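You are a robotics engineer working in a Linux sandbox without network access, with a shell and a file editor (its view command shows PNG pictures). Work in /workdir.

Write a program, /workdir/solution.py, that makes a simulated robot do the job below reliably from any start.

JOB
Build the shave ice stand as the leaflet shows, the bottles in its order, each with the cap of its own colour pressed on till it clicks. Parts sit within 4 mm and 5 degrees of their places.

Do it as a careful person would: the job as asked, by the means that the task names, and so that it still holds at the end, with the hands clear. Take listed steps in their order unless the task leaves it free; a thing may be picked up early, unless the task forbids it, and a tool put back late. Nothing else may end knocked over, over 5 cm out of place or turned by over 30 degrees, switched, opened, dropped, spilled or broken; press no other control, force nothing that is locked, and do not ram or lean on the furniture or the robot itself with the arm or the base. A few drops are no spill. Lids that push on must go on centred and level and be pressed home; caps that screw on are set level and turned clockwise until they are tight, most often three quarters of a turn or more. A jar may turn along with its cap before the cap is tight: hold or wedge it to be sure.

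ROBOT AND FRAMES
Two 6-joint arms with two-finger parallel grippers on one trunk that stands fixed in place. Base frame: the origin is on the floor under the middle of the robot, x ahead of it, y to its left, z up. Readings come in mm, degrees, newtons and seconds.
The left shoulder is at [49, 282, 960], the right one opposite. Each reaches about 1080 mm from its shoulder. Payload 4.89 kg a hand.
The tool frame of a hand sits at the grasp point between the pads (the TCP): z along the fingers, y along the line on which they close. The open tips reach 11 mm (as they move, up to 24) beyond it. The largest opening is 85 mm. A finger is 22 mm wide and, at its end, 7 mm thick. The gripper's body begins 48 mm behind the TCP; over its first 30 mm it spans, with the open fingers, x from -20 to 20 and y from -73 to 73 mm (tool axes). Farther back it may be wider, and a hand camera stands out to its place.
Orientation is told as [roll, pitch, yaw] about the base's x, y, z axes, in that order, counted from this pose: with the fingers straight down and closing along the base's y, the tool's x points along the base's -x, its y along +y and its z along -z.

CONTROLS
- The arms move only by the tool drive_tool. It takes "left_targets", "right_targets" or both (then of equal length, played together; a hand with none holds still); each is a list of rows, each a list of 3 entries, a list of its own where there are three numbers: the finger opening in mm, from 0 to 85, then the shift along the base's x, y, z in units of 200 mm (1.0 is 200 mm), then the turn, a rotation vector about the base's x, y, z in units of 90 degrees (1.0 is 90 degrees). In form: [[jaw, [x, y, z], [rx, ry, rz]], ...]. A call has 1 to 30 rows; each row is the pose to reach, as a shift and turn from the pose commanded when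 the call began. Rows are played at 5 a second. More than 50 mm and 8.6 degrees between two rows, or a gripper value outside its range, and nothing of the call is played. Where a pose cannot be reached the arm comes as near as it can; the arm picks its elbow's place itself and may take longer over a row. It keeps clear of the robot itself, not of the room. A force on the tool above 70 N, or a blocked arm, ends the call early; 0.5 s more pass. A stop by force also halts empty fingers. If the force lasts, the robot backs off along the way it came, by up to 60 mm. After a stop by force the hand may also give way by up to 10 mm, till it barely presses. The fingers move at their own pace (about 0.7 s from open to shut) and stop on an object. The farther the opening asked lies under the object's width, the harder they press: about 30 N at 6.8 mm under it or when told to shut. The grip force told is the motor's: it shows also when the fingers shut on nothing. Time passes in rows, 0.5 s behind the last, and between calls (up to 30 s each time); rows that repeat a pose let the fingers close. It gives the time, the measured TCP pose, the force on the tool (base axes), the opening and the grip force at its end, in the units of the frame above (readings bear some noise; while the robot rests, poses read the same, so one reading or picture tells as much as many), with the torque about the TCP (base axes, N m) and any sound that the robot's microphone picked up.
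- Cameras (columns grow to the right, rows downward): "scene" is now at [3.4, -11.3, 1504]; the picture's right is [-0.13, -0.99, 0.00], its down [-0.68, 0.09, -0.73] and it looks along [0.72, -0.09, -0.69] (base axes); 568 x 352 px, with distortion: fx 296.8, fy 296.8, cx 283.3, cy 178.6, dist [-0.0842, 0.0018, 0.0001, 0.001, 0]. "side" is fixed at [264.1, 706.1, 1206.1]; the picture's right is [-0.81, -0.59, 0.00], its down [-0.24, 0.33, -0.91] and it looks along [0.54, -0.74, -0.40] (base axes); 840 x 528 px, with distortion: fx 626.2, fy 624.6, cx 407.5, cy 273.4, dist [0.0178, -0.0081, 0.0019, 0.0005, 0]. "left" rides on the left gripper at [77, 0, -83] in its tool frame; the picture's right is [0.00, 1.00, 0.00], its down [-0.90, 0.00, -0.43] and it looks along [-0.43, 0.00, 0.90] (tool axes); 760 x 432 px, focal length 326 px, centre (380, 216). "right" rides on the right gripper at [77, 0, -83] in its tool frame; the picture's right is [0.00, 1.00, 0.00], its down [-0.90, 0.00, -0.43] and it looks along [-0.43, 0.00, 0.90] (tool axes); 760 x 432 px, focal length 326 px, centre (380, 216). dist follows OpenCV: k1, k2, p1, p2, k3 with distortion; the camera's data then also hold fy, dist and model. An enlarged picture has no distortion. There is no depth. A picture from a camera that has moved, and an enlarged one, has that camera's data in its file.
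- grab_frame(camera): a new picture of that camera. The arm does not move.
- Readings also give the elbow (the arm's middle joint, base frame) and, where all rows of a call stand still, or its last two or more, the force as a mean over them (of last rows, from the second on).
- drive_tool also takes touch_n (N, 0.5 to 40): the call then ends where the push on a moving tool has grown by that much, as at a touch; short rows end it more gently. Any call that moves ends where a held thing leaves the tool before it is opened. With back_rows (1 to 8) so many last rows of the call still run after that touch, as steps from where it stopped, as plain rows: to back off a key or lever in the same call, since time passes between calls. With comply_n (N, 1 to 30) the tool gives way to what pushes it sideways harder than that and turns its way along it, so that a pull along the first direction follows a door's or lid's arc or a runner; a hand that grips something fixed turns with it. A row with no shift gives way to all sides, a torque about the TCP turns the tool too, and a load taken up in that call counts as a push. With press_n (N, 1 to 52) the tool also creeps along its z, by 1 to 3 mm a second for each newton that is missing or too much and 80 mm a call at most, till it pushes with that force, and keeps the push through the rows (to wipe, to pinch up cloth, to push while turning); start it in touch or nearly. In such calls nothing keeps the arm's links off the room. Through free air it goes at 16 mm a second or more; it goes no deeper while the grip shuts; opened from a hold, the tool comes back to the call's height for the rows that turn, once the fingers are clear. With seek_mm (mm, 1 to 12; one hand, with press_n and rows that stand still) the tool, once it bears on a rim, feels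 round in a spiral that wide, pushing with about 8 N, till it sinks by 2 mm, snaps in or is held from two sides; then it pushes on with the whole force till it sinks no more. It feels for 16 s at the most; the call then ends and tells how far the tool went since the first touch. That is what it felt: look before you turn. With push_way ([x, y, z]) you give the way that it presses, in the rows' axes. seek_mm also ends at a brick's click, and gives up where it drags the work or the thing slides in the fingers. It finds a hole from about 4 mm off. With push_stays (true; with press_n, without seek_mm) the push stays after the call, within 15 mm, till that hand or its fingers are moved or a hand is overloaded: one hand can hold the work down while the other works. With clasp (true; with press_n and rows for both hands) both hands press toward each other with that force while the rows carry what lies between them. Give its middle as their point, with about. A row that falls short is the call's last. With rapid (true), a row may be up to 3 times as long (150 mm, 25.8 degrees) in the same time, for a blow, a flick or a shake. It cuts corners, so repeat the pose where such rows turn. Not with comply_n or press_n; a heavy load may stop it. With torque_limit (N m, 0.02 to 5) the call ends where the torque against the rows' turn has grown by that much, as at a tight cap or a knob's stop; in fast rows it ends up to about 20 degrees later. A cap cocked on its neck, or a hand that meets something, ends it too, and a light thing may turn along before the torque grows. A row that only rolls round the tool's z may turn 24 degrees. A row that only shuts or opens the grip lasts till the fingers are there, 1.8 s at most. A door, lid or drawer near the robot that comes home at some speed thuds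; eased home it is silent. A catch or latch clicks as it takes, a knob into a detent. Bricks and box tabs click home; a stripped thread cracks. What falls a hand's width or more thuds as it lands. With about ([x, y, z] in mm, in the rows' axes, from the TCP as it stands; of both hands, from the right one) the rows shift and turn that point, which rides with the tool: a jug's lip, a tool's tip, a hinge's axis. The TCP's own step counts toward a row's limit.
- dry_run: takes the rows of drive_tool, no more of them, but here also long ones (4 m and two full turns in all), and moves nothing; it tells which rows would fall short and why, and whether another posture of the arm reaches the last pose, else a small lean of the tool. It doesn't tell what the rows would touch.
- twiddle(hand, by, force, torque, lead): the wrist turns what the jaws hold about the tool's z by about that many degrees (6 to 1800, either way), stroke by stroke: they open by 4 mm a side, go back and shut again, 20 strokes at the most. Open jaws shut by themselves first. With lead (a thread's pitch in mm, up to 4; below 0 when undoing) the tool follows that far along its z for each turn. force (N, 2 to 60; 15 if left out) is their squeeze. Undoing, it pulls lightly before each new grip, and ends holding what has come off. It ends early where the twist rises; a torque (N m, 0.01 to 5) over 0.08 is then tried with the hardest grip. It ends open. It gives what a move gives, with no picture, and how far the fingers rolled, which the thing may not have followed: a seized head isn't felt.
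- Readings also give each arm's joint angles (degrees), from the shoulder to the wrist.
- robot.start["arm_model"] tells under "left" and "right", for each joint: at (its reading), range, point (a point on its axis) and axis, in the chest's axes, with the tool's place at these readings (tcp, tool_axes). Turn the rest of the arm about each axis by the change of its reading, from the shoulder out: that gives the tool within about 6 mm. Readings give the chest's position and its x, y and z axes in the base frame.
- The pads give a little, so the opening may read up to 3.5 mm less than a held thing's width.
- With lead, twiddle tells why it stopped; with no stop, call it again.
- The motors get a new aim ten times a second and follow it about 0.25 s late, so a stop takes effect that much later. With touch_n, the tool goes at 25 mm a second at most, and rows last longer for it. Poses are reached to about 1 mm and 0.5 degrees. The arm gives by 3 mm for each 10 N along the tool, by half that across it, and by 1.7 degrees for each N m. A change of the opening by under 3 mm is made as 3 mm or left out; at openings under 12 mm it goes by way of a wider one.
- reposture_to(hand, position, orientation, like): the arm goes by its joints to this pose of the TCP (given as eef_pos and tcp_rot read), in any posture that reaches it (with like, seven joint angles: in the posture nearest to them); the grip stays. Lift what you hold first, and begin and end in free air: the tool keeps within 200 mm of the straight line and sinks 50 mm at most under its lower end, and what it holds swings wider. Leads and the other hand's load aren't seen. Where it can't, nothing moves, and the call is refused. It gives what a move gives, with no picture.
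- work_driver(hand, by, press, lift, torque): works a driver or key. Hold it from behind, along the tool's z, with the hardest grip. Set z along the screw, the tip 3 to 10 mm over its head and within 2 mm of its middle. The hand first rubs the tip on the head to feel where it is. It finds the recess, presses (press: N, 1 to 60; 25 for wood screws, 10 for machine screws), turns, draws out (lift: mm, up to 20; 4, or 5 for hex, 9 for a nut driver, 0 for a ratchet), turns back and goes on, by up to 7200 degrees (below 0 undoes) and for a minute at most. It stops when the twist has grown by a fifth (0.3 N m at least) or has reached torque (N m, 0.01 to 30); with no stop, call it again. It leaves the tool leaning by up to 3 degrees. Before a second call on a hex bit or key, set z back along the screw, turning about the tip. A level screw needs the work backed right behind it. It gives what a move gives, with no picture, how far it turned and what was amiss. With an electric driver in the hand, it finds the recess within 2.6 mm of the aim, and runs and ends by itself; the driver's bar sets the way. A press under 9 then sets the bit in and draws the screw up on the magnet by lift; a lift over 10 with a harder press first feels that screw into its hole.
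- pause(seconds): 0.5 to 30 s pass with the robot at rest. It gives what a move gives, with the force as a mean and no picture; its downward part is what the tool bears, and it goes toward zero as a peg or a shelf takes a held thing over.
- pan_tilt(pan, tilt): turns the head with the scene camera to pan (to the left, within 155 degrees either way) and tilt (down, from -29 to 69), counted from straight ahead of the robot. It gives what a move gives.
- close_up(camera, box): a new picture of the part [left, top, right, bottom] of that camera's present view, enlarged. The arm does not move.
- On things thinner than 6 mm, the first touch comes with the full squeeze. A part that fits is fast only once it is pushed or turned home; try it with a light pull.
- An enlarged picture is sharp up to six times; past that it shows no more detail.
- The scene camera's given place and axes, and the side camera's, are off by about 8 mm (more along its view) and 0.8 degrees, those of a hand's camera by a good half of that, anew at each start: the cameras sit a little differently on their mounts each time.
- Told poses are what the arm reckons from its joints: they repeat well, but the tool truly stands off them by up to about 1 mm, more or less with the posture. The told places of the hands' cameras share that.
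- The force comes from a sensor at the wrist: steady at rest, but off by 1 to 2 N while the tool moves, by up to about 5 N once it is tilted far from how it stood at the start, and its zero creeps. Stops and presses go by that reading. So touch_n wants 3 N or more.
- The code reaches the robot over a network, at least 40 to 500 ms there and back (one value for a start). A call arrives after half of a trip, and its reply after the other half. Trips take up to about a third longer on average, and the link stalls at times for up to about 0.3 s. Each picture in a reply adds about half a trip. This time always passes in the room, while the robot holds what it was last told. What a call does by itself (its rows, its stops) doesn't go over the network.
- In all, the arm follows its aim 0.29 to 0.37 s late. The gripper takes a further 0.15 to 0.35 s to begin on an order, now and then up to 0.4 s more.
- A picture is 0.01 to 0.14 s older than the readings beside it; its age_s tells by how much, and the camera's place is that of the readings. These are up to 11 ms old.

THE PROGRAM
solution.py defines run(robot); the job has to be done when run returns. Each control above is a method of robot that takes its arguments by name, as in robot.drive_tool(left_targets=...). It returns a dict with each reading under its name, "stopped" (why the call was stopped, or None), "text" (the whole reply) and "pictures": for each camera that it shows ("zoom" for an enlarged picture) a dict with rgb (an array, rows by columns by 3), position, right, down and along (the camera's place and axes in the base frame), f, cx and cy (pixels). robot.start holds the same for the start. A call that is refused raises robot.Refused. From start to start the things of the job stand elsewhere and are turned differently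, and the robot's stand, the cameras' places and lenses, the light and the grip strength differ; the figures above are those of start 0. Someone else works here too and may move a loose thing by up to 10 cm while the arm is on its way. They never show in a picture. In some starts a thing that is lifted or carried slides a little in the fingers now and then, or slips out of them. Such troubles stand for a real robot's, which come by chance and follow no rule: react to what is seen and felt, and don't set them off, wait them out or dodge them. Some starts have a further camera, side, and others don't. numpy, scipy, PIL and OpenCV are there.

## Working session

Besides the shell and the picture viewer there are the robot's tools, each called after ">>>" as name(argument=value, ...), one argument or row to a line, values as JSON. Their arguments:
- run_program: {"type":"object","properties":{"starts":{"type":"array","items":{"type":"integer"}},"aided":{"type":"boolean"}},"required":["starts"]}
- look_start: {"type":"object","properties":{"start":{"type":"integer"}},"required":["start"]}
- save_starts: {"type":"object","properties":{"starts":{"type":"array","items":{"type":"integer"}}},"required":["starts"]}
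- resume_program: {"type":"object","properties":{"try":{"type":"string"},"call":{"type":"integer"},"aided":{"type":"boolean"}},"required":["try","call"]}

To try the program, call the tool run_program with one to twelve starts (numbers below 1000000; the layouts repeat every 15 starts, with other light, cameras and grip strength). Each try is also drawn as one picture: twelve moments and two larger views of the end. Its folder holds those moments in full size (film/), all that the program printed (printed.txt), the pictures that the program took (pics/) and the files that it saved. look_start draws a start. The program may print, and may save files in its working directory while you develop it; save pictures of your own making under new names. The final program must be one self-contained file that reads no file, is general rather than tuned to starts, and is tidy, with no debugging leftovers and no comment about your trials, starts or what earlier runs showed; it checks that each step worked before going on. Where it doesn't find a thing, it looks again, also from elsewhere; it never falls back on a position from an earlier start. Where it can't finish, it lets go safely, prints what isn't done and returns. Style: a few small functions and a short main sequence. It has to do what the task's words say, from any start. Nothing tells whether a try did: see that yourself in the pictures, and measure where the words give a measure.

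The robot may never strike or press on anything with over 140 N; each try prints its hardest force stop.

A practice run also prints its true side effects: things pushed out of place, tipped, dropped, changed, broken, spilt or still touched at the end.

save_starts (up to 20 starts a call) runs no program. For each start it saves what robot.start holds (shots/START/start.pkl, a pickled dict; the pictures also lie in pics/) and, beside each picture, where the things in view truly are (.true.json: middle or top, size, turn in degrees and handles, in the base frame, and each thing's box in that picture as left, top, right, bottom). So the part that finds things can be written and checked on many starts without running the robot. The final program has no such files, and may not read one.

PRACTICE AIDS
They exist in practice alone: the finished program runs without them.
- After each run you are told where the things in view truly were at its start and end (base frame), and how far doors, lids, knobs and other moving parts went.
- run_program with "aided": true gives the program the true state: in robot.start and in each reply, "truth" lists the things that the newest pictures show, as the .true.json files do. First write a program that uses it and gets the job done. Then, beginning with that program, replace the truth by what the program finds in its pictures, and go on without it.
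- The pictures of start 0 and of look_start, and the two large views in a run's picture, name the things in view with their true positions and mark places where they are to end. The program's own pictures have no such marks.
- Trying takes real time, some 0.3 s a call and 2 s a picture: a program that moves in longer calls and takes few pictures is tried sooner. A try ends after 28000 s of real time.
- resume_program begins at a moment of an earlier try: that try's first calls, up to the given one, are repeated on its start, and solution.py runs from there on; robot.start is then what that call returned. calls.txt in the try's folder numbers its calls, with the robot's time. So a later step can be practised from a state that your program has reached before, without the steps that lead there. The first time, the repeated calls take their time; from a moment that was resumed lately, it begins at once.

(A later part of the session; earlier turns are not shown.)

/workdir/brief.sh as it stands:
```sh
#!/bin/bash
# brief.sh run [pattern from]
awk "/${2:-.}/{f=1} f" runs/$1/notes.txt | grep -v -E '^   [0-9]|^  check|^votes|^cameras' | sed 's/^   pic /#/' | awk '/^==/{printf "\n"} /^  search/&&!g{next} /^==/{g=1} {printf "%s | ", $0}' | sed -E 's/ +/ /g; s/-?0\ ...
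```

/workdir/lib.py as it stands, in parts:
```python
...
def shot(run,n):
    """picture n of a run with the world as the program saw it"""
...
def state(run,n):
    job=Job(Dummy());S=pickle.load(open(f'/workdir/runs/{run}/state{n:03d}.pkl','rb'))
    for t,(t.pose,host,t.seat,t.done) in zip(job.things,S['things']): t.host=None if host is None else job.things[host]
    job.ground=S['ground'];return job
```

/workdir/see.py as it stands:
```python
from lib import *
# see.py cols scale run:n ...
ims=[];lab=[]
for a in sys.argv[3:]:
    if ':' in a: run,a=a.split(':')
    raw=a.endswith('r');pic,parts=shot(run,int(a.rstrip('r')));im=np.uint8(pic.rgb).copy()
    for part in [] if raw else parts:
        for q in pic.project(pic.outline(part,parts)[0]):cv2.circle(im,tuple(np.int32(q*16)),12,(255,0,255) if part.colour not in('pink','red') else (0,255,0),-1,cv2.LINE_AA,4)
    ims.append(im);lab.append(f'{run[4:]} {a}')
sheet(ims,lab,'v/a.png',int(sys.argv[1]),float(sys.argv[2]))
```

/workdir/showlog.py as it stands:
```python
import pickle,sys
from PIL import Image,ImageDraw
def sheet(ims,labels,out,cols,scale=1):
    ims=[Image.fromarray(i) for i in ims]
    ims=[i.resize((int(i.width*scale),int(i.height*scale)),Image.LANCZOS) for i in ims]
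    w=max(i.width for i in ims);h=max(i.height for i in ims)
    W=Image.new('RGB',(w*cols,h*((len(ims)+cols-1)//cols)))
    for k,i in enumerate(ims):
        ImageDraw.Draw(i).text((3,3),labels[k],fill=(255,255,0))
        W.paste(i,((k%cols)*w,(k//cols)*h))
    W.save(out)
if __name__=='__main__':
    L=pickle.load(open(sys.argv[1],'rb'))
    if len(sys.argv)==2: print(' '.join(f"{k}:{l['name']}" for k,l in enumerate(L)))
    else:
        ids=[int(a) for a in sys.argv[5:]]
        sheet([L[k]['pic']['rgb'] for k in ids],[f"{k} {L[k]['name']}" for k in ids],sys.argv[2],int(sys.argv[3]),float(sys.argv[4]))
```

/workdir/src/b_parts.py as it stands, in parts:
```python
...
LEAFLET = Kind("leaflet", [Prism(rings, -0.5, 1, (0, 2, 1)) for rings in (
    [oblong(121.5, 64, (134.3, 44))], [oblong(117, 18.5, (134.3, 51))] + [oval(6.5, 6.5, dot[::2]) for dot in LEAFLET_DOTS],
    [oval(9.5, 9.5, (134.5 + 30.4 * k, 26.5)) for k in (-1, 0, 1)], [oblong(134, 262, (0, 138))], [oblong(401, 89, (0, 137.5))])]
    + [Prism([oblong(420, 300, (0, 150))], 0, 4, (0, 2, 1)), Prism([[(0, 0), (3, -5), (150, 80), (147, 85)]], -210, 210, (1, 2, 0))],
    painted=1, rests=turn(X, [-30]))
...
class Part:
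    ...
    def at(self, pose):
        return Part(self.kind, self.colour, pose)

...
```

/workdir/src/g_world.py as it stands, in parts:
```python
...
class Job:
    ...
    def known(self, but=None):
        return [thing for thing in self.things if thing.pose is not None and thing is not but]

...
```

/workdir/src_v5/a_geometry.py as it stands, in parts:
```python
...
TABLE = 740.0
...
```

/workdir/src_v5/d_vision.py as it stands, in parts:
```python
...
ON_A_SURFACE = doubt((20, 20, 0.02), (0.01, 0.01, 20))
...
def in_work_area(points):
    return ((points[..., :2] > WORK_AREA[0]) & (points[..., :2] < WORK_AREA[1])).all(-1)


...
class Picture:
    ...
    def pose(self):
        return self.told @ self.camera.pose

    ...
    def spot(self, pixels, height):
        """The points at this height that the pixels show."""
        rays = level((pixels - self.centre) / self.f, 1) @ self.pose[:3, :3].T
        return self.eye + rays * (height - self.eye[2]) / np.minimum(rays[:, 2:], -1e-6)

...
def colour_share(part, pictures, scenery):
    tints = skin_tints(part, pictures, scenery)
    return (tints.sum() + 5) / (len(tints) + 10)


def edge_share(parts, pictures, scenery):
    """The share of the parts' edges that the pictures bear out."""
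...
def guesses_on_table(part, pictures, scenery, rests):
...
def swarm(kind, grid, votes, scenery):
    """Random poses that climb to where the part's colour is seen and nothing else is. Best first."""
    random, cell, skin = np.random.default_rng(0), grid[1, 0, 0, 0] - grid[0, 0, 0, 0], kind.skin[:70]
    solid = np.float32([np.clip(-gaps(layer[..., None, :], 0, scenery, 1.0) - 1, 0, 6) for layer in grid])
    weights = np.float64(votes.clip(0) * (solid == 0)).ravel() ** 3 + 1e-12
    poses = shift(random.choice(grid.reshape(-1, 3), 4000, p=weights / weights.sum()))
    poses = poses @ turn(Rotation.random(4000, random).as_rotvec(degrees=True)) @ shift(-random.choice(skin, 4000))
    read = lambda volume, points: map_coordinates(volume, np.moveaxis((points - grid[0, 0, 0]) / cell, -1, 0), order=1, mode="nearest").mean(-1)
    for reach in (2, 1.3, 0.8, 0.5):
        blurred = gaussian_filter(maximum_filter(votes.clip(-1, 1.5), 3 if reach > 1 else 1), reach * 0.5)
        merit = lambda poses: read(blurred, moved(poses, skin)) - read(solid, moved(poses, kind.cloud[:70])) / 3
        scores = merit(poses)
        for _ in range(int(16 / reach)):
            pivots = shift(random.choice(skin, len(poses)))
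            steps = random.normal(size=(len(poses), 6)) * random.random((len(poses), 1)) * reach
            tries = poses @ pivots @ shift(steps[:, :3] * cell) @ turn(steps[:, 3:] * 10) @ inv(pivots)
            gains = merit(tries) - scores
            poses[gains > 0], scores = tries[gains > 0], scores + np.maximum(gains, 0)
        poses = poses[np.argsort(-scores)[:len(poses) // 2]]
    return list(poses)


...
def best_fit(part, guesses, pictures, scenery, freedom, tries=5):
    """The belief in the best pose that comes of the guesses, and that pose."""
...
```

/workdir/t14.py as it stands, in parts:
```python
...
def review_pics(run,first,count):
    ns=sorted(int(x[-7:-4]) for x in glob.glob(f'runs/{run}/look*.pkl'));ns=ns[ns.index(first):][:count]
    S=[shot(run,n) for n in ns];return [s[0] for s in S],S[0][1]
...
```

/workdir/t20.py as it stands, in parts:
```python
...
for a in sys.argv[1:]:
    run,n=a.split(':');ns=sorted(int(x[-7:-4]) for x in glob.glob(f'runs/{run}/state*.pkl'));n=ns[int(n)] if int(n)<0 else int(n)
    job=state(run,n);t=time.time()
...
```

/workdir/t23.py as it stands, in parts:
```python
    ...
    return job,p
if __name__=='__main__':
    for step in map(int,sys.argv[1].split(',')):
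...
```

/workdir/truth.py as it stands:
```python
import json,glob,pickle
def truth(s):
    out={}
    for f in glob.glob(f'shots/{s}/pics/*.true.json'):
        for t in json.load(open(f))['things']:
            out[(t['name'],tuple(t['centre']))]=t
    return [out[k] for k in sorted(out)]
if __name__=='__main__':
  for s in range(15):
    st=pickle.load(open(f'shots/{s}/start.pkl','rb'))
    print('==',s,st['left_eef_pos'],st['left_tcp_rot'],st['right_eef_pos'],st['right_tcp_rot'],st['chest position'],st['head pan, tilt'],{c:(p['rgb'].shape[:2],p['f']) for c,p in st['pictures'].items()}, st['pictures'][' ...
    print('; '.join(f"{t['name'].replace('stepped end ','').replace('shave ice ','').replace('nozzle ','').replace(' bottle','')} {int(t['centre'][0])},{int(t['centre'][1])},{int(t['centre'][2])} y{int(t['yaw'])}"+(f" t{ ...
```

>>> run_program(
  starts=[93,106,108,113],
  aided=true,
)

```text
start 93: the program ran to its end; ended at 494 s after 189 calls; force stops 0; side effects: none; picture: runs/022_start93/film.png
truly, at the start (base frame, mm): stand base middle [901.0, -50.0, 752.0], turned -91.0 degrees; five-hole rail middle [669.0, 150.0, 745.0], turned -94.0 degrees; three-hole rail middle [662.0, -225.0, 745.0], turned -88.0 degrees; surfboard sign middle [915.0, -324.0, 833.0], turned -95.0 degrees; stepped end block middle [802.0, -268.0, 769.0], turned -93.0 degrees; stepped end block middle [786.0, -363.0, 769.0], turned 82.0 degrees; cherry bottle middle [816.0, 317.0, 795.0], turned 177.0 degrees; mango bottle middle [1053.0, 290.0, 795.0], turned 53.0 degrees; lemon bottle middle [788.0, 245.0, 795.0], turned -179.0 degrees; lime bottle middle [855.0, 215.0, 795.0], turned -136.0 degrees; coconut bottle middle [949.0, 203.0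, 795.0], turned -26.0 degrees; shave ice cup middle [747.0, -467.0, 770.0], turned 148.0 degrees; shave ice cup middle [941.0, -511.0, 770.0], turned -162.0 degrees; shave ice cup middle [1057.0, -403.0, 770.0], turned -163.0 degrees; nozzle cap middle [1107.0, 195.0, 750.0], turned -96.0 degrees; nozzle cap middle [960.0, 355.0, 750.0], turned -147.0 degrees
truly, at the end (base frame, mm): stand base middle [901.0, -50.0, 752.0], turned -91.0 degrees; five-hole rail middle [924.0, -50.0, 807.0], turned -91.0 degrees; three-hole rail middle [850.0, -48.0, 782.0], turned -91.0 degrees; surfboard sign middle [915.0, -324.0, 833.0], turned -95.0 degrees; stepped end block middle [889.0, 111.0, 786.0], turned -91.0 degrees; stepped end block middle [883.0, -209.0, 786.0], turned -91.0 degrees; cherry bottle middle [816.0, 317.0, 795.0], turned 177.0 degrees; mango bottle middle [1053.0, 290.0, 795.0], turned 53.0 degrees; lemon bottle middle [788.0, 245.0, 795.0], turned -179.0 degrees; lime bottle middle [855.0, 215.0, 795.0], turned -136.0 degrees; coconut bottle middle [949.0, 203.0, 795.0], turned -26.0 degrees; shave ice cup middle [747.0, -467.0, 770.0], turned 148.0 degrees; shave ice cup middle [941.0, -511.0, 770.0], turned -162.0 degrees; shave ice cup middle [1057.0, -403.0, 770.0], turned -163.0 degrees; nozzle cap middle [1107.0, 195.0, 750.0], turned -96.0 degrees; nozzle cap middle [960.0, 355.0, 750.0], turned -147.0 degrees
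white end block: chaos
white end block: it slipped out of the fingers
Not done: red bottle, orange bottle, yellow bottle, green bottle, blue bottle, red cap, orange cap, yellow cap, green cap, blue cap, pink cup, pink cup, pink cup, brown sign

start 106: the program ran to its end; ended at 706 s after 232 calls; force stops 0; side effects: none; picture: runs/022_start106/film.png
truly, at the start (base frame, mm): stand base middle [865.0, -100.0, 752.0], turned -90.0 degrees; five-hole rail middle [674.0, 102.0, 745.0], turned -94.0 degrees; three-hole rail middle [671.0, -285.0, 745.0], turned -94.0 degrees; surfboard sign middle [945.0, -380.0, 833.0], turned -69.0 degrees; stepped end block middle [745.0, -406.0, 769.0], turned -5.0 degrees; stepped end block middle [1055.0, -401.0, 769.0], turned 49.0 degrees; cherry bottle middle [709.0, 341.0, 795.0], turned 63.0 degrees; mango bottle middle [830.0, 276.0, 795.0], turned -153.0 degrees; lemon bottle middle [776.0, 421.0, 795.0], turned 133.0 degrees; lime bottle middle [826.0, 123.0, 795.0], turned 68.0 degrees; coconut bottle middle [922.0, 191.0, 795.0], turned -45.0 degrees; shave ice cup middle [707.0, -539.0, 770.0], turned 102.0 degrees; shave ice cup middle [812.0, -475.0, 770.0], turned -103.0 degrees; shave ice cup middle [1010.0, -578.0, 770.0], turned 36.0 degrees; nozzle cap middle [1071.0, 273.0, 750.0], turned 71.0 degrees; nozzle cap middle [898.0, 124.0, 750.0], turned 137.0 degrees
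truly, at the end (base frame, mm): stand base middle [860.0, -98.0, 752.0], turned -90.0 degrees; five-hole rail middle [882.0, -98.0, 807.0], turned -91.0 degrees; three-hole rail middle [808.0, -97.0, 782.0], turned -90.0 degrees; surfboard sign middle [768.0, -383.0, 833.0], turned -150.0 degrees; stepped end block middle [846.0, 62.0, 786.0], turned -90.0 degrees; stepped end block middle [844.0, -258.0, 786.0], turned -90.0 degrees; cherry bottle middle [709.0, 341.0, 795.0], turned 63.0 degrees; mango bottle middle [830.0, 276.0, 795.0], turned -153.0 degrees; lemon bottle middle [776.0, 421.0, 795.0], turned 133.0 degrees; lime bottle middle [826.0, 123.0, 795.0], turned 68.0 degrees; coconut bottle middle [922.0, 191.0, 795.0], turned -45.0 degrees; shave ice cup middle [707.0, -539.0, 770.0], turned 102.0 degrees; shave ice cup middle [812.0, -475.0, 770.0], turned -103.0 degrees; shave ice cup middle [1010.0, -578.0, 770.0], turned 36.0 degrees; nozzle cap middle [1071.0, 273.0, 750.0], turned 71.0 degrees; nozzle cap middle [898.0, 124.0, 750.0], turned 136.0 degrees
white end block: chaos
white end block: chaos
Not done: red bottle, orange bottle, yellow bottle, green bottle, blue bottle, red cap, orange cap, yellow cap, green cap, blue cap, pink cup, pink cup, pink cup, brown sign

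start 108: the program ran to its end; ended at 431 s after 166 calls; force stops 0; side effects: none; picture: runs/022_start108/film.png
truly, at the start (base frame, mm): stand base middle [901.0, -50.0, 752.0], turned -91.0 degrees; five-hole rail middle [669.0, 150.0, 745.0], turned -94.0 degrees; three-hole rail middle [662.0, -225.0, 745.0], turned -88.0 degrees; surfboard sign middle [915.0, -324.0, 833.0], turned -95.0 degrees; stepped end block middle [802.0, -268.0, 769.0], turned -93.0 degrees; stepped end block middle [786.0, -363.0, 769.0], turned 82.0 degrees; cherry bottle middle [816.0, 317.0, 795.0], turned 177.0 degrees; mango bottle middle [1053.0, 290.0, 795.0], turned 53.0 degrees; lemon bottle middle [788.0, 245.0, 795.0], turned -179.0 degrees; lime bottle middle [855.0, 215.0, 795.0], turned -136.0 degrees; coconut bottle middle [949.0, 203.0, 795.0], turned -26.0 degrees; shave ice cup middle [747.0, -467.0, 770.0], turned 148.0 degrees; shave ice cup middle [941.0, -511.0, 770.0], turned -162.0 degrees; shave ice cup middle [1057.0, -403.0, 770.0], turned -163.0 degrees; nozzle cap middle [1107.0, 195.0, 750.0], turned -96.0 degrees; nozzle cap middle [960.0, 355.0, 750.0], turned -147.0 degrees
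truly, at the end (base frame, mm): stand base middle [900.0, -51.0, 752.0], turned -91.0 degrees; five-hole rail middle [921.0, -51.0, 807.0], turned -91.0 degrees; three-hole rail middle [848.0, -50.0, 782.0], turned -91.0 degrees; surfboard sign middle [915.0, -324.0, 833.0], turned -95.0 degrees; stepped end block middle [882.0, -210.0, 786.0], turned -91.0 degrees; stepped end block middle [888.0, 110.0, 786.0], turned -91.0 degrees; cherry bottle middle [816.0, 317.0, 795.0], turned 177.0 degrees; mango bottle middle [1053.0, 290.0, 795.0], turned 53.0 degrees; lemon bottle middle [788.0, 245.0, 795.0], turned -179.0 degrees; lime bottle middle [855.0, 215.0, 795.0], turned -136.0 degrees; coconut bottle middle [949.0, 203.0, 795.0], turned -26.0 degrees; shave ice cup middle [747.0, -467.0, 770.0], turned 148.0 degrees; shave ice cup middle [941.0, -511.0, 770.0], turned -162.0 degrees; shave ice cup middle [1057.0, -403.0, 770.0], turned -163.0 degrees; nozzle cap middle [1107.0, 195.0, 750.0], turned -96.0 degrees; nozzle cap middle [960.0, 355.0, 750.0], turned -147.0 degrees
white end block: chaos
brown three-hole rail: the grip missed
Not done: red bottle, orange bottle, yellow bottle, green bottle, blue bottle, red cap, orange cap, yellow cap, green cap, blue cap, pink cup, pink cup, pink cup, brown sign

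start 113: the program ran to its end; ended at 316 s after 133 calls; force stops 0; side effects: none; picture: runs/022_start113/film.png
truly, at the start (base frame, mm): stand base middle [844.0, -81.0, 752.0], turned -88.0 degrees; five-hole rail middle [690.0, 94.0, 745.0], turned -89.0 degrees; three-hole rail middle [650.0, -297.0, 745.0], turned -90.0 degrees; surfboard sign middle [922.0, -394.0, 833.0], turned -84.0 degrees; stepped end block middle [813.0, -338.0, 769.0], turned -94.0 degrees; stepped end block middle [788.0, -439.0, 769.0], turned 72.0 degrees; cherry bottle middle [957.0, 247.0, 795.0], turned 106.0 degrees; mango bottle middle [1017.0, 92.0, 795.0], turned 26.0 degrees; lemon bottle middle [930.0, 316.0, 795.0], turned 173.0 degrees; lime bottle middle [1041.0, 199.0, 795.0], turned -68.0 degrees; coconut bottle middle [914.0, 167.0, 795.0], turned 57.0 degrees; shave ice cup middle [680.0, -529.0, 770.0], turned -34.0 degrees; shave ice cup middle [963.0, -585.0, 770.0], turned 2.0 degrees; shave ice cup middle [1073.0, -483.0, 770.0], turned -81.0 degrees; nozzle cap middle [920.0, 391.0, 750.0], turned -168.0 degrees; nozzle cap middle [802.0, 379.0, 750.0], turned 85.0 degrees
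truly, at the end (base frame, mm): stand base middle [844.0, -81.0, 752.0], turned -88.0 degrees; five-hole rail middle [867.0, -81.0, 807.0], turned -88.0 degrees; three-hole rail middle [793.0, -83.0, 782.0], turned -88.0 degrees; surfboard sign middle [922.0, -394.0, 833.0], turned -84.0 degrees; stepped end block middle [825.0, 78.0, 786.0], turned -88.0 degrees; stepped end block middle [834.0, -242.0, 786.0], turned -88.0 degrees; cherry bottle middle [957.0, 247.0, 795.0], turned 106.0 degrees; mango bottle middle [1017.0, 92.0, 795.0], turned 26.0 degrees; lemon bottle middle [930.0, 316.0, 795.0], turned 173.0 degrees; lime bottle middle [1041.0, 199.0, 795.0], turned -68.0 degrees; coconut bottle middle [914.0, 167.0, 795.0], turned 57.0 degrees; shave ice cup middle [680.0, -529.0, 770.0], turned -34.0 degrees; shave ice cup middle [963.0, -585.0, 770.0], turned 2.0 degrees; shave ice cup middle [1073.0, -483.0, 770.0], turned -81.0 degrees; nozzle cap middle [920.0, 391.0, 750.0], turned -168.0 degrees; nozzle cap middle [802.0, 379.0, 750.0], turned 85.0 degrees
white end block: chaos
Not done: red bottle, orange bottle, yellow bottle, green bottle, blue bottle, red cap, orange cap, yellow cap, green cap, blue cap, pink cup, pink cup, pink cup, brown sign
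```

```bash
cd /workdir; for s in 93 106 108 113; do echo "--- $s"; ./brief.sh 022_start$s '^==' 420; done
```

```text
--- 93

== white end block right 66 3.0 seat 10.0 10.0 | confirm 0.91 [0.1 0.2 0 0 0 0] | #27 | CHAOS drop white end block [802. -362. 792.] | !! chaos | search white end block 0.87 (([818., -367., 769.]), ([0., -0., 1.])) False | #37 | #39 | #41 | #43 | #45 | #49 | #51 | #53 | #55 | #57 | 
== white end block right 18 0.0 seat 30.0 30.0 | confirm 0.98 [0.1 0.2 0 0 0 0] | #60 | !! it slipped out of the fingers | search white end block 0.89 (([804., -267., 769.]), ([0., -0., 1.])) False | #68 | #70 | #72 | #74 | #76 | #80 | #82 | #84 | #86 | #88 | 
== white end block right 18 0.0 seat 30.0 30.0 | confirm 0.98 [0 0.1 0 0 0 0.1] | #91 | in hand 0 0.96 [-0.5 -0.2 -0.1 0 -0.1 0.2] | #96 | host 0.88 [0.6 -1.1 0 0 0 0] | #96 | short by [-0.3 0.4 0.5] | after 0.98 [-0.3 0 0.4] [-0.2 0.5 -0.1] | #102 | gone? orange cap 34 0.007497117 | #105 | #107 | #109 | #111 | #113 | #117 | #119 | #121 | #123 | #125 | 
== white end block right 18 0.0 seat 10.0 10.0 | confirm 0.97 [0.2 0.5 0 0 0 -0.1] | #128 | in hand 0 0.97 [-0.5 -0.4 0.2 -0.1 0 0.1] | #133 | host 0.86 [0 0.2 0 0 0 0] | #133 | short by [-0.2 0.2 0.4] | after 0.96 [-0.1 0 -0.1] [0.1 0.1 0] | #139 | 
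== brown three-hole rail right 52.58930634163542 0.2 seat 0.0 0.0 | confirm 0.96 [0 0.1 0 0 0 -0.1] | #141 | in hand 0 0.97 [-0.4 -0.4 0.2 -0.1 0.2 0] | #146 | host 0.87 [0.3 -0.4 0 0 0 0] | #146 | short by [0.4 0.2 0.2] | after 0.95 [0.5 0.1 0.1] [0 0.2 -0.2] | #152 | 
== tan five-hole rail right 23.115490264724208 0.2 seat 10.0 10.0 | confirm 0.96 [-0.3 -0.3 0 0 0 0] | #154 | in hand 0 0.98 [-0.1 -0.2 0 -0.3 0 0.1] | #159 | host 0.9 [0.1 0.3 0 0 0 0] | #159 | short by [0.1 0 0.2] | after 0.99 [0.3 0 0.3] [0 0.1 -0.2] | #165 | #168 | #170 | #172 | #174 | #176 | #180 | #182 | #184 | #186 | #188 | 

--- 106

== white end block right 18 0.0 seat 10.0 10.0 | confirm 0.91 [-0.3 -0.2 0 0 0 -0.1] | #77 | in hand 0 0.94 [-0.9 -0.9 0.3 0.2 -0.4 -0.1] | #82 | host 0.81 [0.4 -0.1 0 0 0 -0.1] | #82 | short by [0.5 -0.4 5.1] | felt [-5.3 2.5 -2.7] | in hand 0 0.86 [-0.8 0.6 -1.8 0.2 -0.5 -0.1] | #86 | host 0.78 [-5.2 1.9 0 0 0 0.1] | #86 | after 0.95 [-0.2 0.2 0.3] [0.1 -0.3 0.2] | #89 | 
== brown sign right 11.8 0.0 stop 40.0 40.0 | confirm 0.91 [0.4 0.1 0 0 0 0.2] | #91 | in hand 0 0.91 [-0.5 0.1 1.8 0.3 -0.9 0.2] | #96 | #96 | short by [-0.4 0.1 -1.3] | confirm 0.9 [-1.4 1.7 0 0 0 -0.2] | #101 | 
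== white end block right 66 1.5 seat 30.0 30.0 | confirm 0.93 [0 0 0 0 0 0] | #103 | CHAOS drop white end block [925. -331. 823.] | !! chaos | search white end block 0.8 (([911., -343., 769.]), ([-0., 0., 1.])) False | #113 | #115 | #117 | #119 | #121 | #125 | #127 | #129 | #131 | #133 | 
== white end block right 18 0.0 seat 0.0 0.0 | confirm 0.94 [-0.3 -0.3 0 0 0 0.2] | #136 | CHAOS drop white end block [882. -302. 829.] | !! chaos | search white end block 0.81 (([874., -368., 749.]), ([0.1, -1. , 0])) False | #146 | #148 | #150 | #152 | #154 | #158 | #160 | #162 | #164 | #166 | 
== white end block right 66 3.0 seat 40.0 50.0 | confirm 0.76 [0 -1.4 0 0 0 0.3] | #169 | in hand 0 0.93 [-1.2 0.2 1.2 0.2 -0.3 -0.2] | #175 | host 0.64 [0.1 0.1 0 0 0 0] | #175 | short by [-0.1 0.2 5.] | felt [-1.4 5.2 -4.9] | in hand 1 0.9 [7.8 -0.4 0.7 0.1 10.4 0] | #179 | host 0.77 [-0.2 -1.2 0 0 0 -0.1] | #179 | after 0.84 [-0.4 -0.1 -0.6] [0.1 0.2 -0.3] | #182 | 
== brown three-hole rail right 52.58930634163542 0.2 seat 0.0 0.0 | confirm 0.93 [-0.1 -0.1 0 0 0 0] | #184 | in hand 0 0.94 [0 -0.3 0.1 0 0 -0.1] | #189 | host 0.79 [0.5 0.5 0 0 0 -0.1] | #189 | short by [-0.4 -0.3 0.7] | after 0.9 [-0.6 -0.2 0.5] [0.1 -0.3 0.1] | #195 | 
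== tan five-hole rail right 23.115490264724208 0.2 seat 0.0 0.0 | confirm 0.8 [0.1 0 0 0 0 0] | #197 | in hand 0 0.97 [0 0.1 0.2 -0.1 0.1 -0.1] | #202 | host 0.85 [-0.4 -0.2 0 0 0 0] | #202 | short by [-0.6 -0.6 0.6] | after 0.97 [0 -0.4 0.5] [0 -0.1 -0.1] | #208 | #211 | #213 | #215 | #217 | #219 | #223 | #225 | #227 | #229 | #231 | 

--- 108

== white end block right 18 0.0 stop 0.0 0.0 | confirm 0.95 [0.3 0.2 0 0 0 0] | #27 | CHAOS drop white end block [794. -370 766.] | !! chaos | search white end block 0.92 (([795., -370., 769.]), ([-0., 0., 1.])) False | #37 | #39 | #41 | #43 | #45 | #49 | #51 | #53 | #55 | #57 | 
== white end block right 18 0.0 seat 30.0 30.0 | confirm 0.96 [-0.6 -0.4 0 0 0 0] | #60 | in hand 0 0.92 [-1.1 0.3 0 0.3 -0.1 0] | #65 | host 0.94 [0 0.5 0 0 0 -0.1] | #65 | short by [-0.1 -0.1 4.] | felt [-2.5 2. 0.1] | in hand 0 0.96 [-0.7 0 -0.3 -0.1 -0.2 0] | #69 | host 0.77 [-0.4 0.3 0 0 0 0] | #69 | after 0.96 [-0.8 0 0.7] [-0.1 0.3 0] | #72 | 
== white end block right 18 0.0 seat 10.0 10.0 | confirm 0.86 [0.1 0.1 0 0 0 -0.1] | #74 | in hand 0 0.95 [0 0.4 0.1 -0.1 0 -0.1] | #79 | host 0.93 [0.3 0.2 0 0 0 0.1] | #79 | short by [-0.4 -0.3 3.] | felt [-2.6 -3.3 -0.1] | in hand 0 0.95 [-0.6 0.3 -0.2 -0.2 -0.2 0.3] | #83 | host 0.93 [-1.1 -2.1 0 0 0 -0.1] | #83 | after 0.97 [-0.2 -0.1 -0.1] [-0.2 0 -0.1] | #86 | 
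== brown three-hole rail right 52.58930634163542 0.2 seat 0.0 0.0 | confirm 0.96 [-0.6 -0.3 0 0 0 -0.1] | #88 | !! the grip missed | search brown three-hole rail 0.93 (([651., -289., 745.]), ([-0., 0., 1.])) False | #95 | #97 | #99 | #101 | #103 | #107 | #109 | #111 | #113 | #115 | 
== brown three-hole rail right 52.58930634163542 0.2 seat 0.0 0.0 | confirm 0.95 [-0.4 0.3 0 0 0 0] | #118 | in hand 0 0.97 [-0.2 0.2 0.6 0.2 0.3 0] | #123 | host 0.89 [0 0.2 0 0 0 0] | #123 | short by [-0.2 0.3 0.4] | after 0.95 [0 0 0] [0 0 -0.2] | #129 | 
== tan five-hole rail right 23.115490264724208 0.2 seat 10.0 10.0 | confirm 0.94 [-0.3 -0.2 0 0 0 0] | #131 | in hand 0 0.97 [-0.1 0.5 -0.1 0 -0.1 0] | #136 | host 0.89 [0 0.2 0 0 0 -0.1] | #136 | short by [-0.9 0.4 0.7] | after 0.98 [-0.6 0.1 0.6] [0 0 0] | #142 | #145 | #147 | #149 | #151 | #153 | #157 | #159 | #161 | #163 | #165 | 

--- 113

== white end block right 66 1.5 seat 0.0 0.0 | confirm 0.86 [0.2 0 0 0 0 0] | #26 | CHAOS drop white end block [811. -423. 791.] | !! chaos | search white end block 0.93 (([816., -424., 769.]), ([-0., -0., 1.])) False | #36 | #38 | #40 | #42 | #44 | #48 | #50 | #52 | #54 | #56 | 
== white end block right 18 0.0 seat 10.0 10.0 | confirm 0.93 [-0.6 0.1 0 0 0 0.2] | #59 | in hand 0 0.96 [0 -0.7 0.5 0 -0.2 0.1] | #64 | host 0.86 [-0.5 -0.4 0 0 0 0] | #64 | short by [0.3 0.1 0.2] | after 0.96 [0.5 0 -0.5] [-0.1 -0.4 0] | #70 | 
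== white end block right 18 0.0 seat 0.0 0.0 | confirm 0.95 [0 0.5 0 0 0 0] | #72 | in hand 0 0.96 [-1.1 -0.6 0.1 0.1 0.3 0.1] | #77 | host 0.9 [-0.1 0.9 0 0 0 0] | #77 | short by [0.1 0.3 0.2] | after 0.96 [0 0.1 0.5] [0.1 0.4 0.2] | #83 | 
== brown three-hole rail right 52.58930634163542 0.2 seat 0.0 0.0 | confirm 0.94 [-0.8 0 0 0 0 -0.1] | #85 | in hand 0 0.97 [0.1 -0.7 0.3 -0.2 0 0] | #90 | host 0.84 [0.2 -0.2 0 0 0 0] | #90 | short by [0 0.2 0.4] | after 0.91 [-0.2 0.1 0.4] [-0.1 0.2 0] | #96 | 
== tan five-hole rail right 23.115490264724208 0.2 seat 0.0 0.0 | confirm 0.91 [-0.5 0 0 0 0 0] | #98 | in hand 0 0.98 [0 -0.7 0.3 0.1 -0.1 0] | #103 | host 0.89 [-0.2 -0.1 0 0 0 0] | #103 | short by [0.3 0.6 0.3] | after 0.98 [0.2 0 0.5] [0 0.1 0.1] | #109 | #112 | #114 | #116 | #118 | #120 | #124 | #126 | #128 | #130 | #132 | 
```

```bash
cd /workdir && awk '/^==/{exit} {print}' runs/022_start106/notes.txt | grep -v -E '^   [0-9]|^   pic' | cut -c1-170 | grep -v -E 'check .* 0\.[6-9][0-9]? ' | head -60; grep -n -A32 'gone?' runs/022_start93/notes.txt | grep -E 'cap|gone' | cut -c1-150;  grep -E 'orange cap' runs/022_start93/notes.txt | cut -c1-150
```

```text
cameras [array([ 2. ,  2.3, -0.3,  0.3, -0.2, -0.1]), array([ 2.5, -3.6,  4.4, -0. , -0.1,  0.2])]
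  search teal base 0.78 (array([865., -99., 754.]), array([ 0., -0.,  1.])) False
  search tan five-hole rail 0.84 (array([674., 102., 745.]), array([ 0., -0.,  1.])) False
  search brown three-hole rail 0.89 (array([ 671., -284.,  745.]), array([0., 0., 1.])) False
  search printed leaflet 0.54 (array([1194., -114.,  836.]), array([ 0.5, -0.1,  0.9])) False
  search brown sign 0.87 (array([ 946., -379.,  833.]), array([-0., -0.,  1.])) False
  search red bottle 0.77 (array([709., 341., 795.]), array([-0., -0.,  1.])) False
  search orange bottle 0.79 (array([830., 277., 795.]), array([-0.,  0.,  1.])) False
  search yellow bottle 0.83 (array([776., 421., 795.]), array([0., 0., 1.])) False
  search green bottle 0.75 (array([826., 123., 795.]), array([0., 0., 1.])) False
  search blue bottle 0.72 (array([921., 192., 795.]), array([-0.,  0.,  1.])) False
  search pink cup 0.7 (array([ 813., -474.,  769.]), array([-0.,  0.,  1.])) False
  search pink cup 0.71 (array([1011., -578.,  769.]), array([ 0., -0.,  1.])) False
  search pink cup 0.69 (array([ 709., -538.,  769.]), array([0., 0., 1.])) False
  search white end block 0.83 (array([ 746., -405.,  769.]), array([0., 0., 1.])) False
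  search white end block 0.82 (array([1057., -400.,  769.]), array([-0.,  0.,  1.])) False
  search red cap 0.63 (array([1069.,  275.,  750.]), array([ 0.1,  0.9, -0.4])) False
  search orange cap 0.77 (array([898., 125., 750.]), array([-0.4,  0.8, -0.4])) False
  search yellow cap 0.79 (array([778., 191., 750.]), array([-0.8,  0.5, -0.4])) False
  search green cap 0.67 (array([993., 313., 750.]), array([-0.3,  0.9, -0.4])) False
  search blue cap 0.77 (array([904., 367., 750.]), array([-0.5, -0.7, -0.4])) False
  check red cap 0.59 [-0.5 -2.6 -0. ] [-0.8 -3.5 -8.1] False
  search printed leaflet 0.54 (array([1194., -115.,  836.]), array([ 0.5, -0.1,  0.9])) False
cameras [array([ 1.4,  1.8, -0.4,  0.2, -0.2, -0.1]), array([ 2.3, -3.5,  4.6, -0. , -0.1,  0.2])]
  search printed leaflet 0.56 (array([1193., -115.,  836.]), array([ 0.5, -0.1,  0.9])) False
votes [[37, 2, 0, 0, 0], [0, 48, 0, 0, 0], [0, 0, 52, 0, 0], [0, 0, 0, 50, 0], [0, 0, 0, 0, 39]]
177:gone? orange cap 34 0.007497117
205-  check red cap 0.85 [ 0.3  0.  -0. ] [-0.  -0.1  0.2] False
206-  check orange cap 0.76 [ 0.2  0.1 -0. ] [-0. -0.  0.] False
207-  check yellow cap 0.84 [ 0.2  0.2 -0. ] [ 0.  -0.1 -0.3] False
208-  check green cap 0.74 [ 0.3 -0.1 -0. ] [-0.1 -0.1  0.3] False
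209-  check blue cap 0.79 [ 0.3  0.1 -0. ] [-0.  -0.1 -0.3] False
  search orange cap 0.77 (array([960., 354., 750.]), array([-0.9, -0.2, -0.4])) False
  check orange cap 0.79 [ 0.1 -0.2 -0. ] [ 0.   0.  -0.1] False
  check orange cap 0.79 [-0.1  0.1 -0. ] [-0.  -0.   0.1] False
gone? orange cap 34 0.007497117
  check orange cap 0.76 [ 0.2  0.1 -0. ] [-0. -0.  0.] False
  check orange cap 0.8 [-0.3 -0.1 -0. ] [-0. -0.  0.] False
```

```bash
cd /workdir && export OMP_NUM_THREADS=1 OPENBLAS_NUM_THREADS=1; cat > t25.py <<'E'
import glob,re,sys,collections
D=collections.defaultdict(list)
for f in sum((sorted(glob.glob(f'runs/{p}_start*/notes.txt')) for p in sys.argv[1:]),[]):
    seen=0
    for l in open(f,errors='ignore'):
        if l.startswith('==') or seen>=20:break
        if m:=re.match(r'  search (.*?) (\d\.\d+) ',l): seen+=1;D[m[1]].append((float(m[2]),f.split('/')[1][9:]))
for k,v in D.items(): v.sort();print(k,len(v),'median',v[len(v)//2][0],v[:6])
E
python t25.py 010 011 016 019 021 022; python see.py 3 0.6 022_start106:4 6 8 10 12 22
```

```text
teal base 46 median 0.87 [(0.78, '106'), (0.81, '43'), (0.82, '78'), (0.82, '92'), (0.83, '61'), (0.84, '13')]
tan five-hole rail 46 median 0.9 [(0.82, '14'), (0.83, '101'), (0.83, '56'), (0.84, '106'), (0.84, '81'), (0.85, '51')]
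brown three-hole rail 46 median 0.93 [(0.86, '56'), (0.87, '65'), (0.87, '78'), (0.88, '33'), (0.88, '95'), (0.89, '106')]
printed leaflet 46 median 0.7 [(0.28, '72'), (0.33, '42'), (0.33, '83'), (0.54, '106'), (0.56, '38'), (0.59, '43')]
brown sign 46 median 0.91 [(0.79, '83'), (0.84, '113'), (0.84, '38'), (0.85, '37'), (0.86, '40'), (0.86, '56')]
red bottle 46 median 0.84 [(0.71, '14'), (0.75, '44'), (0.77, '106'), (0.77, '113'), (0.77, '78'), (0.79, '38')]
orange bottle 46 median 0.86 [(0.75, '78'), (0.78, '83'), (0.79, '106'), (0.79, '55'), (0.79, '92'), (0.8, '85')]
yellow bottle 46 median 0.89 [(0.66, '14'), (0.79, '78'), (0.83, '106'), (0.83, '45'), (0.83, '92'), (0.84, '60')]
green bottle 46 median 0.86 [(0.75, '106'), (0.77, '78'), (0.78, '60'), (0.8, '45'), (0.81, '37'), (0.81, '81')]
blue bottle 46 median 0.87 [(0.72, '106'), (0.78, '78'), (0.81, '37'), (0.82, '92'), (0.83, '44'), (0.83, '83')]
pink cup 138 median 0.8 [(0.63, '83'), (0.68, '83'), (0.69, '106'), (0.7, '106'), (0.7, '42'), (0.71, '106')]
white end block 92 median 0.88 [(0.78, '61'), (0.8, '43'), (0.8, '95'), (0.81, '76'), (0.82, '106'), (0.82, '55')]
red cap 46 median 0.84 [(0.63, '106'), (0.74, '33'), (0.75, '61'), (0.75, '69'), (0.77, '67'), (0.78, '76')]
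orange cap 46 median 0.8 [(0.55, '14'), (0.58, '102'), (0.62, '72'), (0.68, '44'), (0.68, '65'), (0.73, '60')]
yellow cap 46 median 0.84 [(0.47, '36'), (0.73, '14'), (0.74, '79'), (0.76, '38'), (0.76, '78'), (0.76, '92')]
green cap 46 median 0.79 [(0.63, '42'), (0.63, '72'), (0.67, '106'), (0.67, '65'), (0.69, '62'), (0.69, '92')]
blue cap 46 median 0.82 [(0.73, '36'), (0.73, '55'), (0.73, '65'), (0.74, '45'), (0.74, '75'), (0.75, '85')]
```

View /workdir/v/a.png

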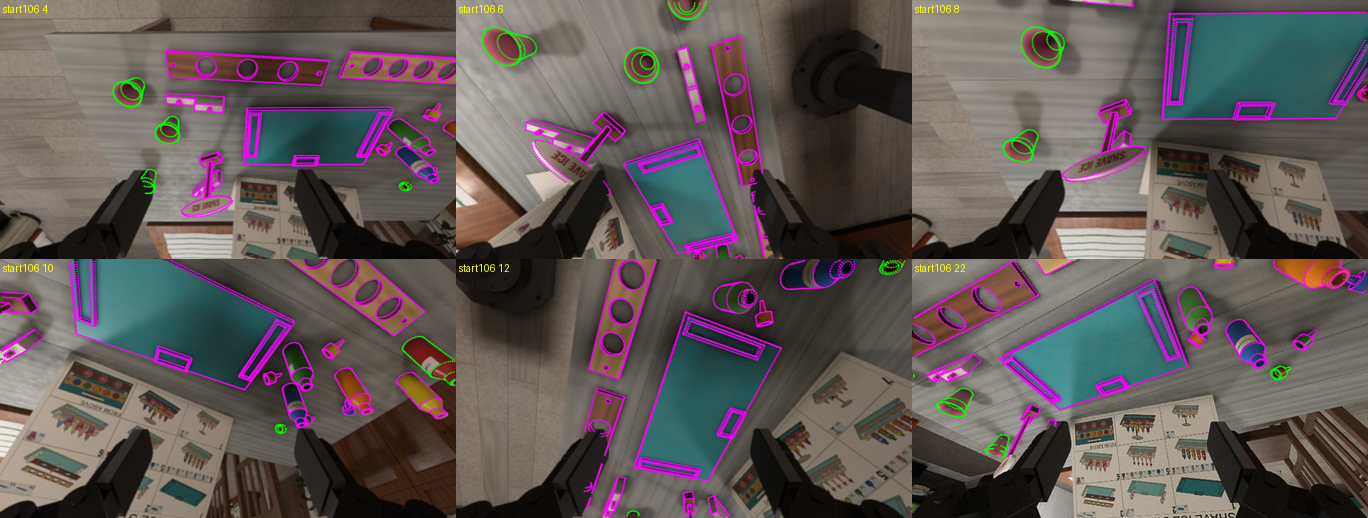

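```bash
cd /workdir && export OMP_NUM_THREADS=1 OPENBLAS_NUM_THREADS=1; cat > t26.py <<'E'
from lib import *
def first(run):
    ns=sorted(int(x[-7:-4]) for x in glob.glob(f'runs/{run}/look*.pkl'))[:10]
    pics=[shot(run,n)[0] for n in ns]
    n=min(int(x[-7:-4]) for x in glob.glob(f'runs/{run}/state*.pkl'))
    return pics,state(run,n)
RUNS=[os.path.basename(d) for p in ('019','021','022') for d in sorted(glob.glob(f'runs/{p}_start*'))]
def table_level(p):
    pixels=np.argwhere(np.ones(p.size//8))*8
    c=np.float32(p.rgb[pixels[:,1],pixels[:,0]])[in_work_area(p.spot(pixels,TABLE))]
    return np.median(c[c.max(1)>50].mean(1))
if __name__=='__main__':
  for run in RUNS:
    pics,job=first(run);K=job.known();L=job.leaflet
    print(run,[int(table_level(p)) for p in pics],'leaflet edge',[round(edge_share([L],ps,K),2) for ps in (pics[:5],pics[5:])],'col',round(colour_share(L,pics,K),2),
      'base',[round(edge_share([job.base],ps,K),2) for ps in (pics[:5],pics[5:])],'cups',[round(edge_share(job.cups,ps,K),2) for ps in (pics[:5],pics[5:])],'caps',[round(edge_share([c for c in job.caps if c.pose is not None],ps,K),2) for ps in (pics[:5],pics[5:])],flush=True)
E
python t26.py 2>&1 | sed 's/np.float64//g; s/[()]//g'
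```

```text
019_start75 [141, 158, 141, 122, 120, 143, 115, 109, 135, 132] leaflet edge [0.84, 0.68] col 0.51 base [0.92, 0.87] cups [0.85, 0.8] caps [0.83, 0.83]
Traceback most recent call last:
  File "/workdir/t26.py", line 14, in <module>
    pics,job=firstrun;K=job.known;L=job.leaflet
             ~~~~~^^^^^
  File "/workdir/t26.py", line 4, in first
    pics=[shotrun,n[0] for n in ns]
          ~~~~^^^^^^^
  File "/workdir/lib.py", line 49, in shot
    f=fs[lenfs-lenlooks+looks.indexn]
      ~~^^^^^^^^^^^^^^^^^^^^^^^^^^^^^^^^^^^
IndexError: list index out of range
```

```bash
cd /workdir && export OMP_NUM_THREADS=1 OPENBLAS_NUM_THREADS=1; for d in runs/019* runs/021* runs/022*; do echo -n "$d $(ls $d/look*.pkl | wc -l) $(ls $d/pics/*.png 2>/dev/null| grep -v /000_ | wc -l); "; done; df -h /workdir | tail -1
```

```text
runs/019_start75 133 133; runs/019_start76 119 0; runs/019_start77 140 0; runs/019_start78 30 30; runs/019_start79 130 0; runs/019_start81 129 129; runs/019_start83 169 169; runs/019_start85 181 181; runs/021_start101 130 130; runs/021_start102 58 58; runs/021_start104 260 260; runs/021_start90 175 175; runs/021_start92 192 192; runs/021_start93 305 305; runs/021_start95 136 136; runs/021_start97 140 140; runs/022_start106 79 79; runs/022_start108 56 56; runs/022_start113 43 43; runs/022_start93 64 64; /dev/vda        252G  3.0G   79G   4% /
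```

```bash
cd /workdir && export OMP_NUM_THREADS=1 OPENBLAS_NUM_THREADS=1; sed -i "s|for d in sorted(glob.glob(f'runs/{p}_start\*'))\]|for d in sorted(glob.glob(f'runs/{p}_start*')) if len(glob.glob(d+'/pics/*.png'))>12]|" t26.py; python t26.py 2>&1 | sed 's/np.float64//g; s/[()]//g'; ls runs/00[56]_start*/log.pkl | wc -l; ls v/*.pkl | wc -l
```

```text
019_start75 [141, 158, 141, 122, 120, 143, 115, 109, 135, 132] leaflet edge [0.84, 0.68] col 0.51 base [0.92, 0.87] cups [0.85, 0.8] caps [0.83, 0.83]
019_start78 [167, 176, 170, 146, 139, 128, 108, 117, 120, 110] leaflet edge [0.78, 0.76] col 0.5 base [0.83, 0.81] cups [0.8, 0.84] caps [0.83, 0.78]
019_start81 [109, 120, 113, 111, 107, 127, 105, 107, 113, 106] leaflet edge [0.82, 0.73] col 0.47 base [0.91, 0.86] cups [0.85, 0.77] caps [0.84, 0.81]
019_start83 [128, 126, 124, 138, 130, 145, 164, 171, 133, 129] leaflet edge [0.79, 0.74] col 0.45 base [0.88, 0.8] cups [0.83, 0.69] caps [0.86, 0.76]
019_start85 [128, 135, 134, 125, 103, 114, 106, 105, 114, 104] leaflet edge [0.85, 0.81] col 0.52 base [0.9, 0.88] cups [0.82, 0.86] caps [0.84, 0.83]
021_start101 [119, 112, 107, 109, 106, 140, 167, 157, 158, 120] leaflet edge [0.77, 0.8] col 0.47 base [0.87, 0.9] cups [0.73, 0.82] caps [0.84, 0.78]
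021_start102 [126, 120, 124, 120, 112, 129, 132, 142, 105, 115] leaflet edge [0.76, 0.85] col 0.49 base [0.9, 0.89] cups [0.85, 0.82] caps [0.83, 0.83]
021_start104 [162, 166, 160, 138, 139, 131, 124, 116, 130, 127] leaflet edge [0.82, 0.8] col 0.53 base [0.86, 0.86] cups [0.82, 0.86] caps [0.86, 0.9]
021_start90 [143, 151, 134, 149, 123, 104, 113, 121, 113, 107] leaflet edge [0.76, 0.79] col 0.51 base [0.85, 0.88] cups [0.81, 0.78] caps [0.77, 0.85]
021_start92 [112, 133, 126, 121, 103, 118, 105, 110, 105, 136] leaflet edge [0.76, 0.76] col 0.48 base [0.82, 0.82] cups [0.78, 0.79] caps [0.71, 0.81]
Traceback most recent call last:
  File "/workdir/t26.py", line 14, in <module>
    pics,job=firstrun;K=job.known;L=job.leaflet
             ~~~~~^^^^^
  File "/workdir/t26.py", line 4, in first
    pics=[shotrun,n[0] for n in ns]
          ~~~~^^^^^^^
  File "/workdir/lib.py", line 45, in shot
    d=f'/workdir/runs/{run}';L=pickle.loadopenf'{d}/look{n:03d}.pkl','rb';parts=[];cam=CameraL['mount'],L['gains']
                                           ~~~~^^^^^^^^^^^^^^^^^^^^^^^^^^^^^
FileNotFoundError: [Errno 2] No such file or directory: '/workdir/runs/021_start93/look000.pkl'
15
31
```

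```bash
cd /workdir && export OMP_NUM_THREADS=1 OPENBLAS_NUM_THREADS=1; sed -i "s|ns=sorted(int(x\[-7:-4\]) for x in glob.glob(f'runs/{run}/look\*.pkl'))\[:10\]|ns=sorted(int(x[-7:-4]) for x in glob.glob(f'runs/{run}/look*.pkl'))[:10]|; s|if len(glob.glob(d+'/pics/\*.png'))>12\]|if len(glob.glob(d+'/pics/*.png'))>12 and '021_start93' not in d]|" t26.py; cat > t27.py <<'E'
from t26 import *
for run in RUNS[10:]:
    pics,job=first(run);K=job.known();L=job.leaflet
    print(run,[int(table_level(p)) for p in pics],'leaflet edge',[round(float(edge_share([L],ps,K)),2) for ps in (pics[:5],pics[5:])],'col',round(colour_share(L,pics,K),2))
for run in ['019_start83','022_start106','021_start102']:
    pics,job=first(run);K=[job.base,job.cup_rail,job.bottle_rail];L=job.leaflet
    G=guesses_on_table(L,pics,K,LEAFLET.rests)
    print(run,'true',L.pose[:3,3].round(),round(yaw(L.pose)))
    for g in G[:12]:
        s,T=best_fit(L,[g],pics,K,ON_A_SURFACE)
        print('   ',g[:3,3].round(),round(yaw(g)),'->',round(s,2),None if T is None else (T[:3,3].round(),round(yaw(T)),round(float(edge_share([L.at(T)],pics,K)),2),round(float(colour_share(L.at(T),pics,K)),2)))
E
python t27.py
```

```text
021_start95 [99, 93, 90, 105, 99, 107, 107, 103, 97, 93] leaflet edge [0.76, 0.7] col 0.48
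021_start97 [90, 91, 93, 99, 103, 118, 117, 125, 111, 91] leaflet edge [0.79, 0.83] col 0.52
022_start106 [91, 101, 92, 83, 78, 111, 96, 108, 103, 98] leaflet edge [0.65, 0.66] col 0.45
022_start108 [149, 155, 153, 140, 120, 99, 100, 92, 90, 95] leaflet edge [0.81, 0.82] col 0.53
022_start113 [93, 106, 102, 103, 99, 103, 107, 110, 98, 97] leaflet edge [0.77, 0.8] col 0.51
022_start93 [121, 150, 144, 125, 119, 147, 127, 114, 122, 111] leaflet edge [0.82, 0.79] col 0.51
019_start83 true [ 999. -193.  746.] -85
    [997. -23. 746.] 74 -> 0.33 (array([1004.,  -27.,  746.]), 74, 0.33, 0.71)
    [1143.  -23.  746.] 131 -> 0.27 (array([1140.,  -20.,  746.]), 131, 0.27, 0.76)
    [1075. -477.  746.] 106 -> 0.33 (array([1079., -453.,  746.]), 110, 0.35, 0.51)
    [1139.  231.  746.] 168 -> 0.23 (array([1137.,  223.,  746.]), 167, 0.23, 0.75)
    [1113. -493.  746.] 109 -> 0.31 (array([1118., -494.,  746.]), 110, 0.31, 0.74)
    [1083. -339.  746.] 107 -> 0.28 (array([1072., -327.,  746.]), 108, 0.31, 0.49)
    [1112.  339.  746.] -154 -> 0.21 (array([1113.,  345.,  746.]), -154, 0.21, 0.58)
    [913. 233. 746.] 65 -> 0.25 (array([924., 240., 746.]), 66, 0.25, 0.68)
    [1031.  397.  746.] -122 -> 0.22 (array([1037.,  392.,  746.]), -126, 0.22, 0.59)
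    [1002. -192.  746.] -86 -> 0.55 (array([ 999., -193.,  746.]), -85, 0.75, 0.4)
    [868. 317. 746.] -48 -> 0.22 (array([865., 325., 746.]), -49, 0.25, 0.48)
    [1173.  111.  746.] 180 -> 0.25 (array([1150.,  112.,  746.]), 179, 0.26, 0.54)
022_start106 true [1057.  -94.  746.] -99
    [1062.  -93.  746.] -101 -> 0.54 (array([1057.,  -93.,  746.]), -99, 0.65, 0.46)
    [1052.  -92.  746.] -97 -> 0.54 (array([1057.,  -93.,  746.]), -99, 0.65, 0.46)
    [1059.  -94.  746.] -99 -> 0.54 (array([1057.,  -93.,  746.]), -99, 0.65, 0.46)
    [1059.  -94.  746.] -100 -> 0.54 (array([1057.,  -93.,  746.]), -99, 0.65, 0.46)
    [1059. -102.  746.] -101 -> 0.54 (array([1057.,  -93.,  746.]), -99, 0.65, 0.46)
    [1059.  -96.  746.] -99 -> 0.54 (array([1057.,  -93.,  746.]), -99, 0.65, 0.46)
    [1062.  -92.  746.] -99 -> 0.54 (array([1057.,  -93.,  746.]), -99, 0.65, 0.46)
    [711.  85. 746.] 4 -> 0.12 (array([706.,  80., 746.]), 2, 0.16, 0.39)
    [1048.  -91.  746.] -96 -> 0.54 (array([1057.,  -93.,  746.]), -99, 0.65, 0.46)
    [845. 447. 746.] -101 -> 0.2 (array([850., 453., 746.]), -103, 0.21, 0.54)
    [697.  88. 746.] 1 -> 0.12 (array([696.,  84., 746.]), 1, 0.17, 0.39)
    [727. 251. 746.] 88 -> 0.25 (array([717., 248., 746.]), 83, 0.28, 0.48)
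021_start102 true [1051. -159.  746.] -96
    [1036.  213.  746.] 50 -> 0.25 (array([1037.,  216.,  746.]), 49, 0.25, 0.82)
    [976. 168. 746.] 43 -> 0.24 (array([976., 164., 746.]), 43, 0.24, 0.86)
    [1055. -159.  746.] -97 -> 0.67 (array([1051., -159.,  746.]), -96, 0.79, 0.47)
    [1048. -158.  746.] -95 -> 0.67 (array([1051., -159.,  746.]), -96, 0.79, 0.47)
    [1213.  345.  746.] -177 -> 0.24 (array([1220.,  342.,  746.]), -178, 0.24, 0.69)
    [949. -12. 746.] 94 -> 0.26 (array([956.,  -5., 746.]), 93, 0.3, 0.47)
    [1051. -157.  746.] -95 -> 0.67 (array([1051., -159.,  746.]), -96, 0.79, 0.47)
    [1151. -382.  746.] 124 -> 0.37 (array([1153., -383.,  746.]), 124, 0.37, 0.69)
    [1229.  396.  746.] -156 -> 0.21 (array([1238.,  397.,  746.]), -159, 0.22, 0.53)
    [1060. -161.  746.] -98 -> 0.67 (array([1051., -159.,  746.]), -96, 0.79, 0.47)
    [1048. -159.  746.] -93 -> 0.67 (array([1051., -159.,  746.]), -96, 0.79, 0.47)
    [1215.  428.  746.] -147 -> 0.23 (array([1227.,  427.,  746.]), -150, 0.24, 0.53)
```

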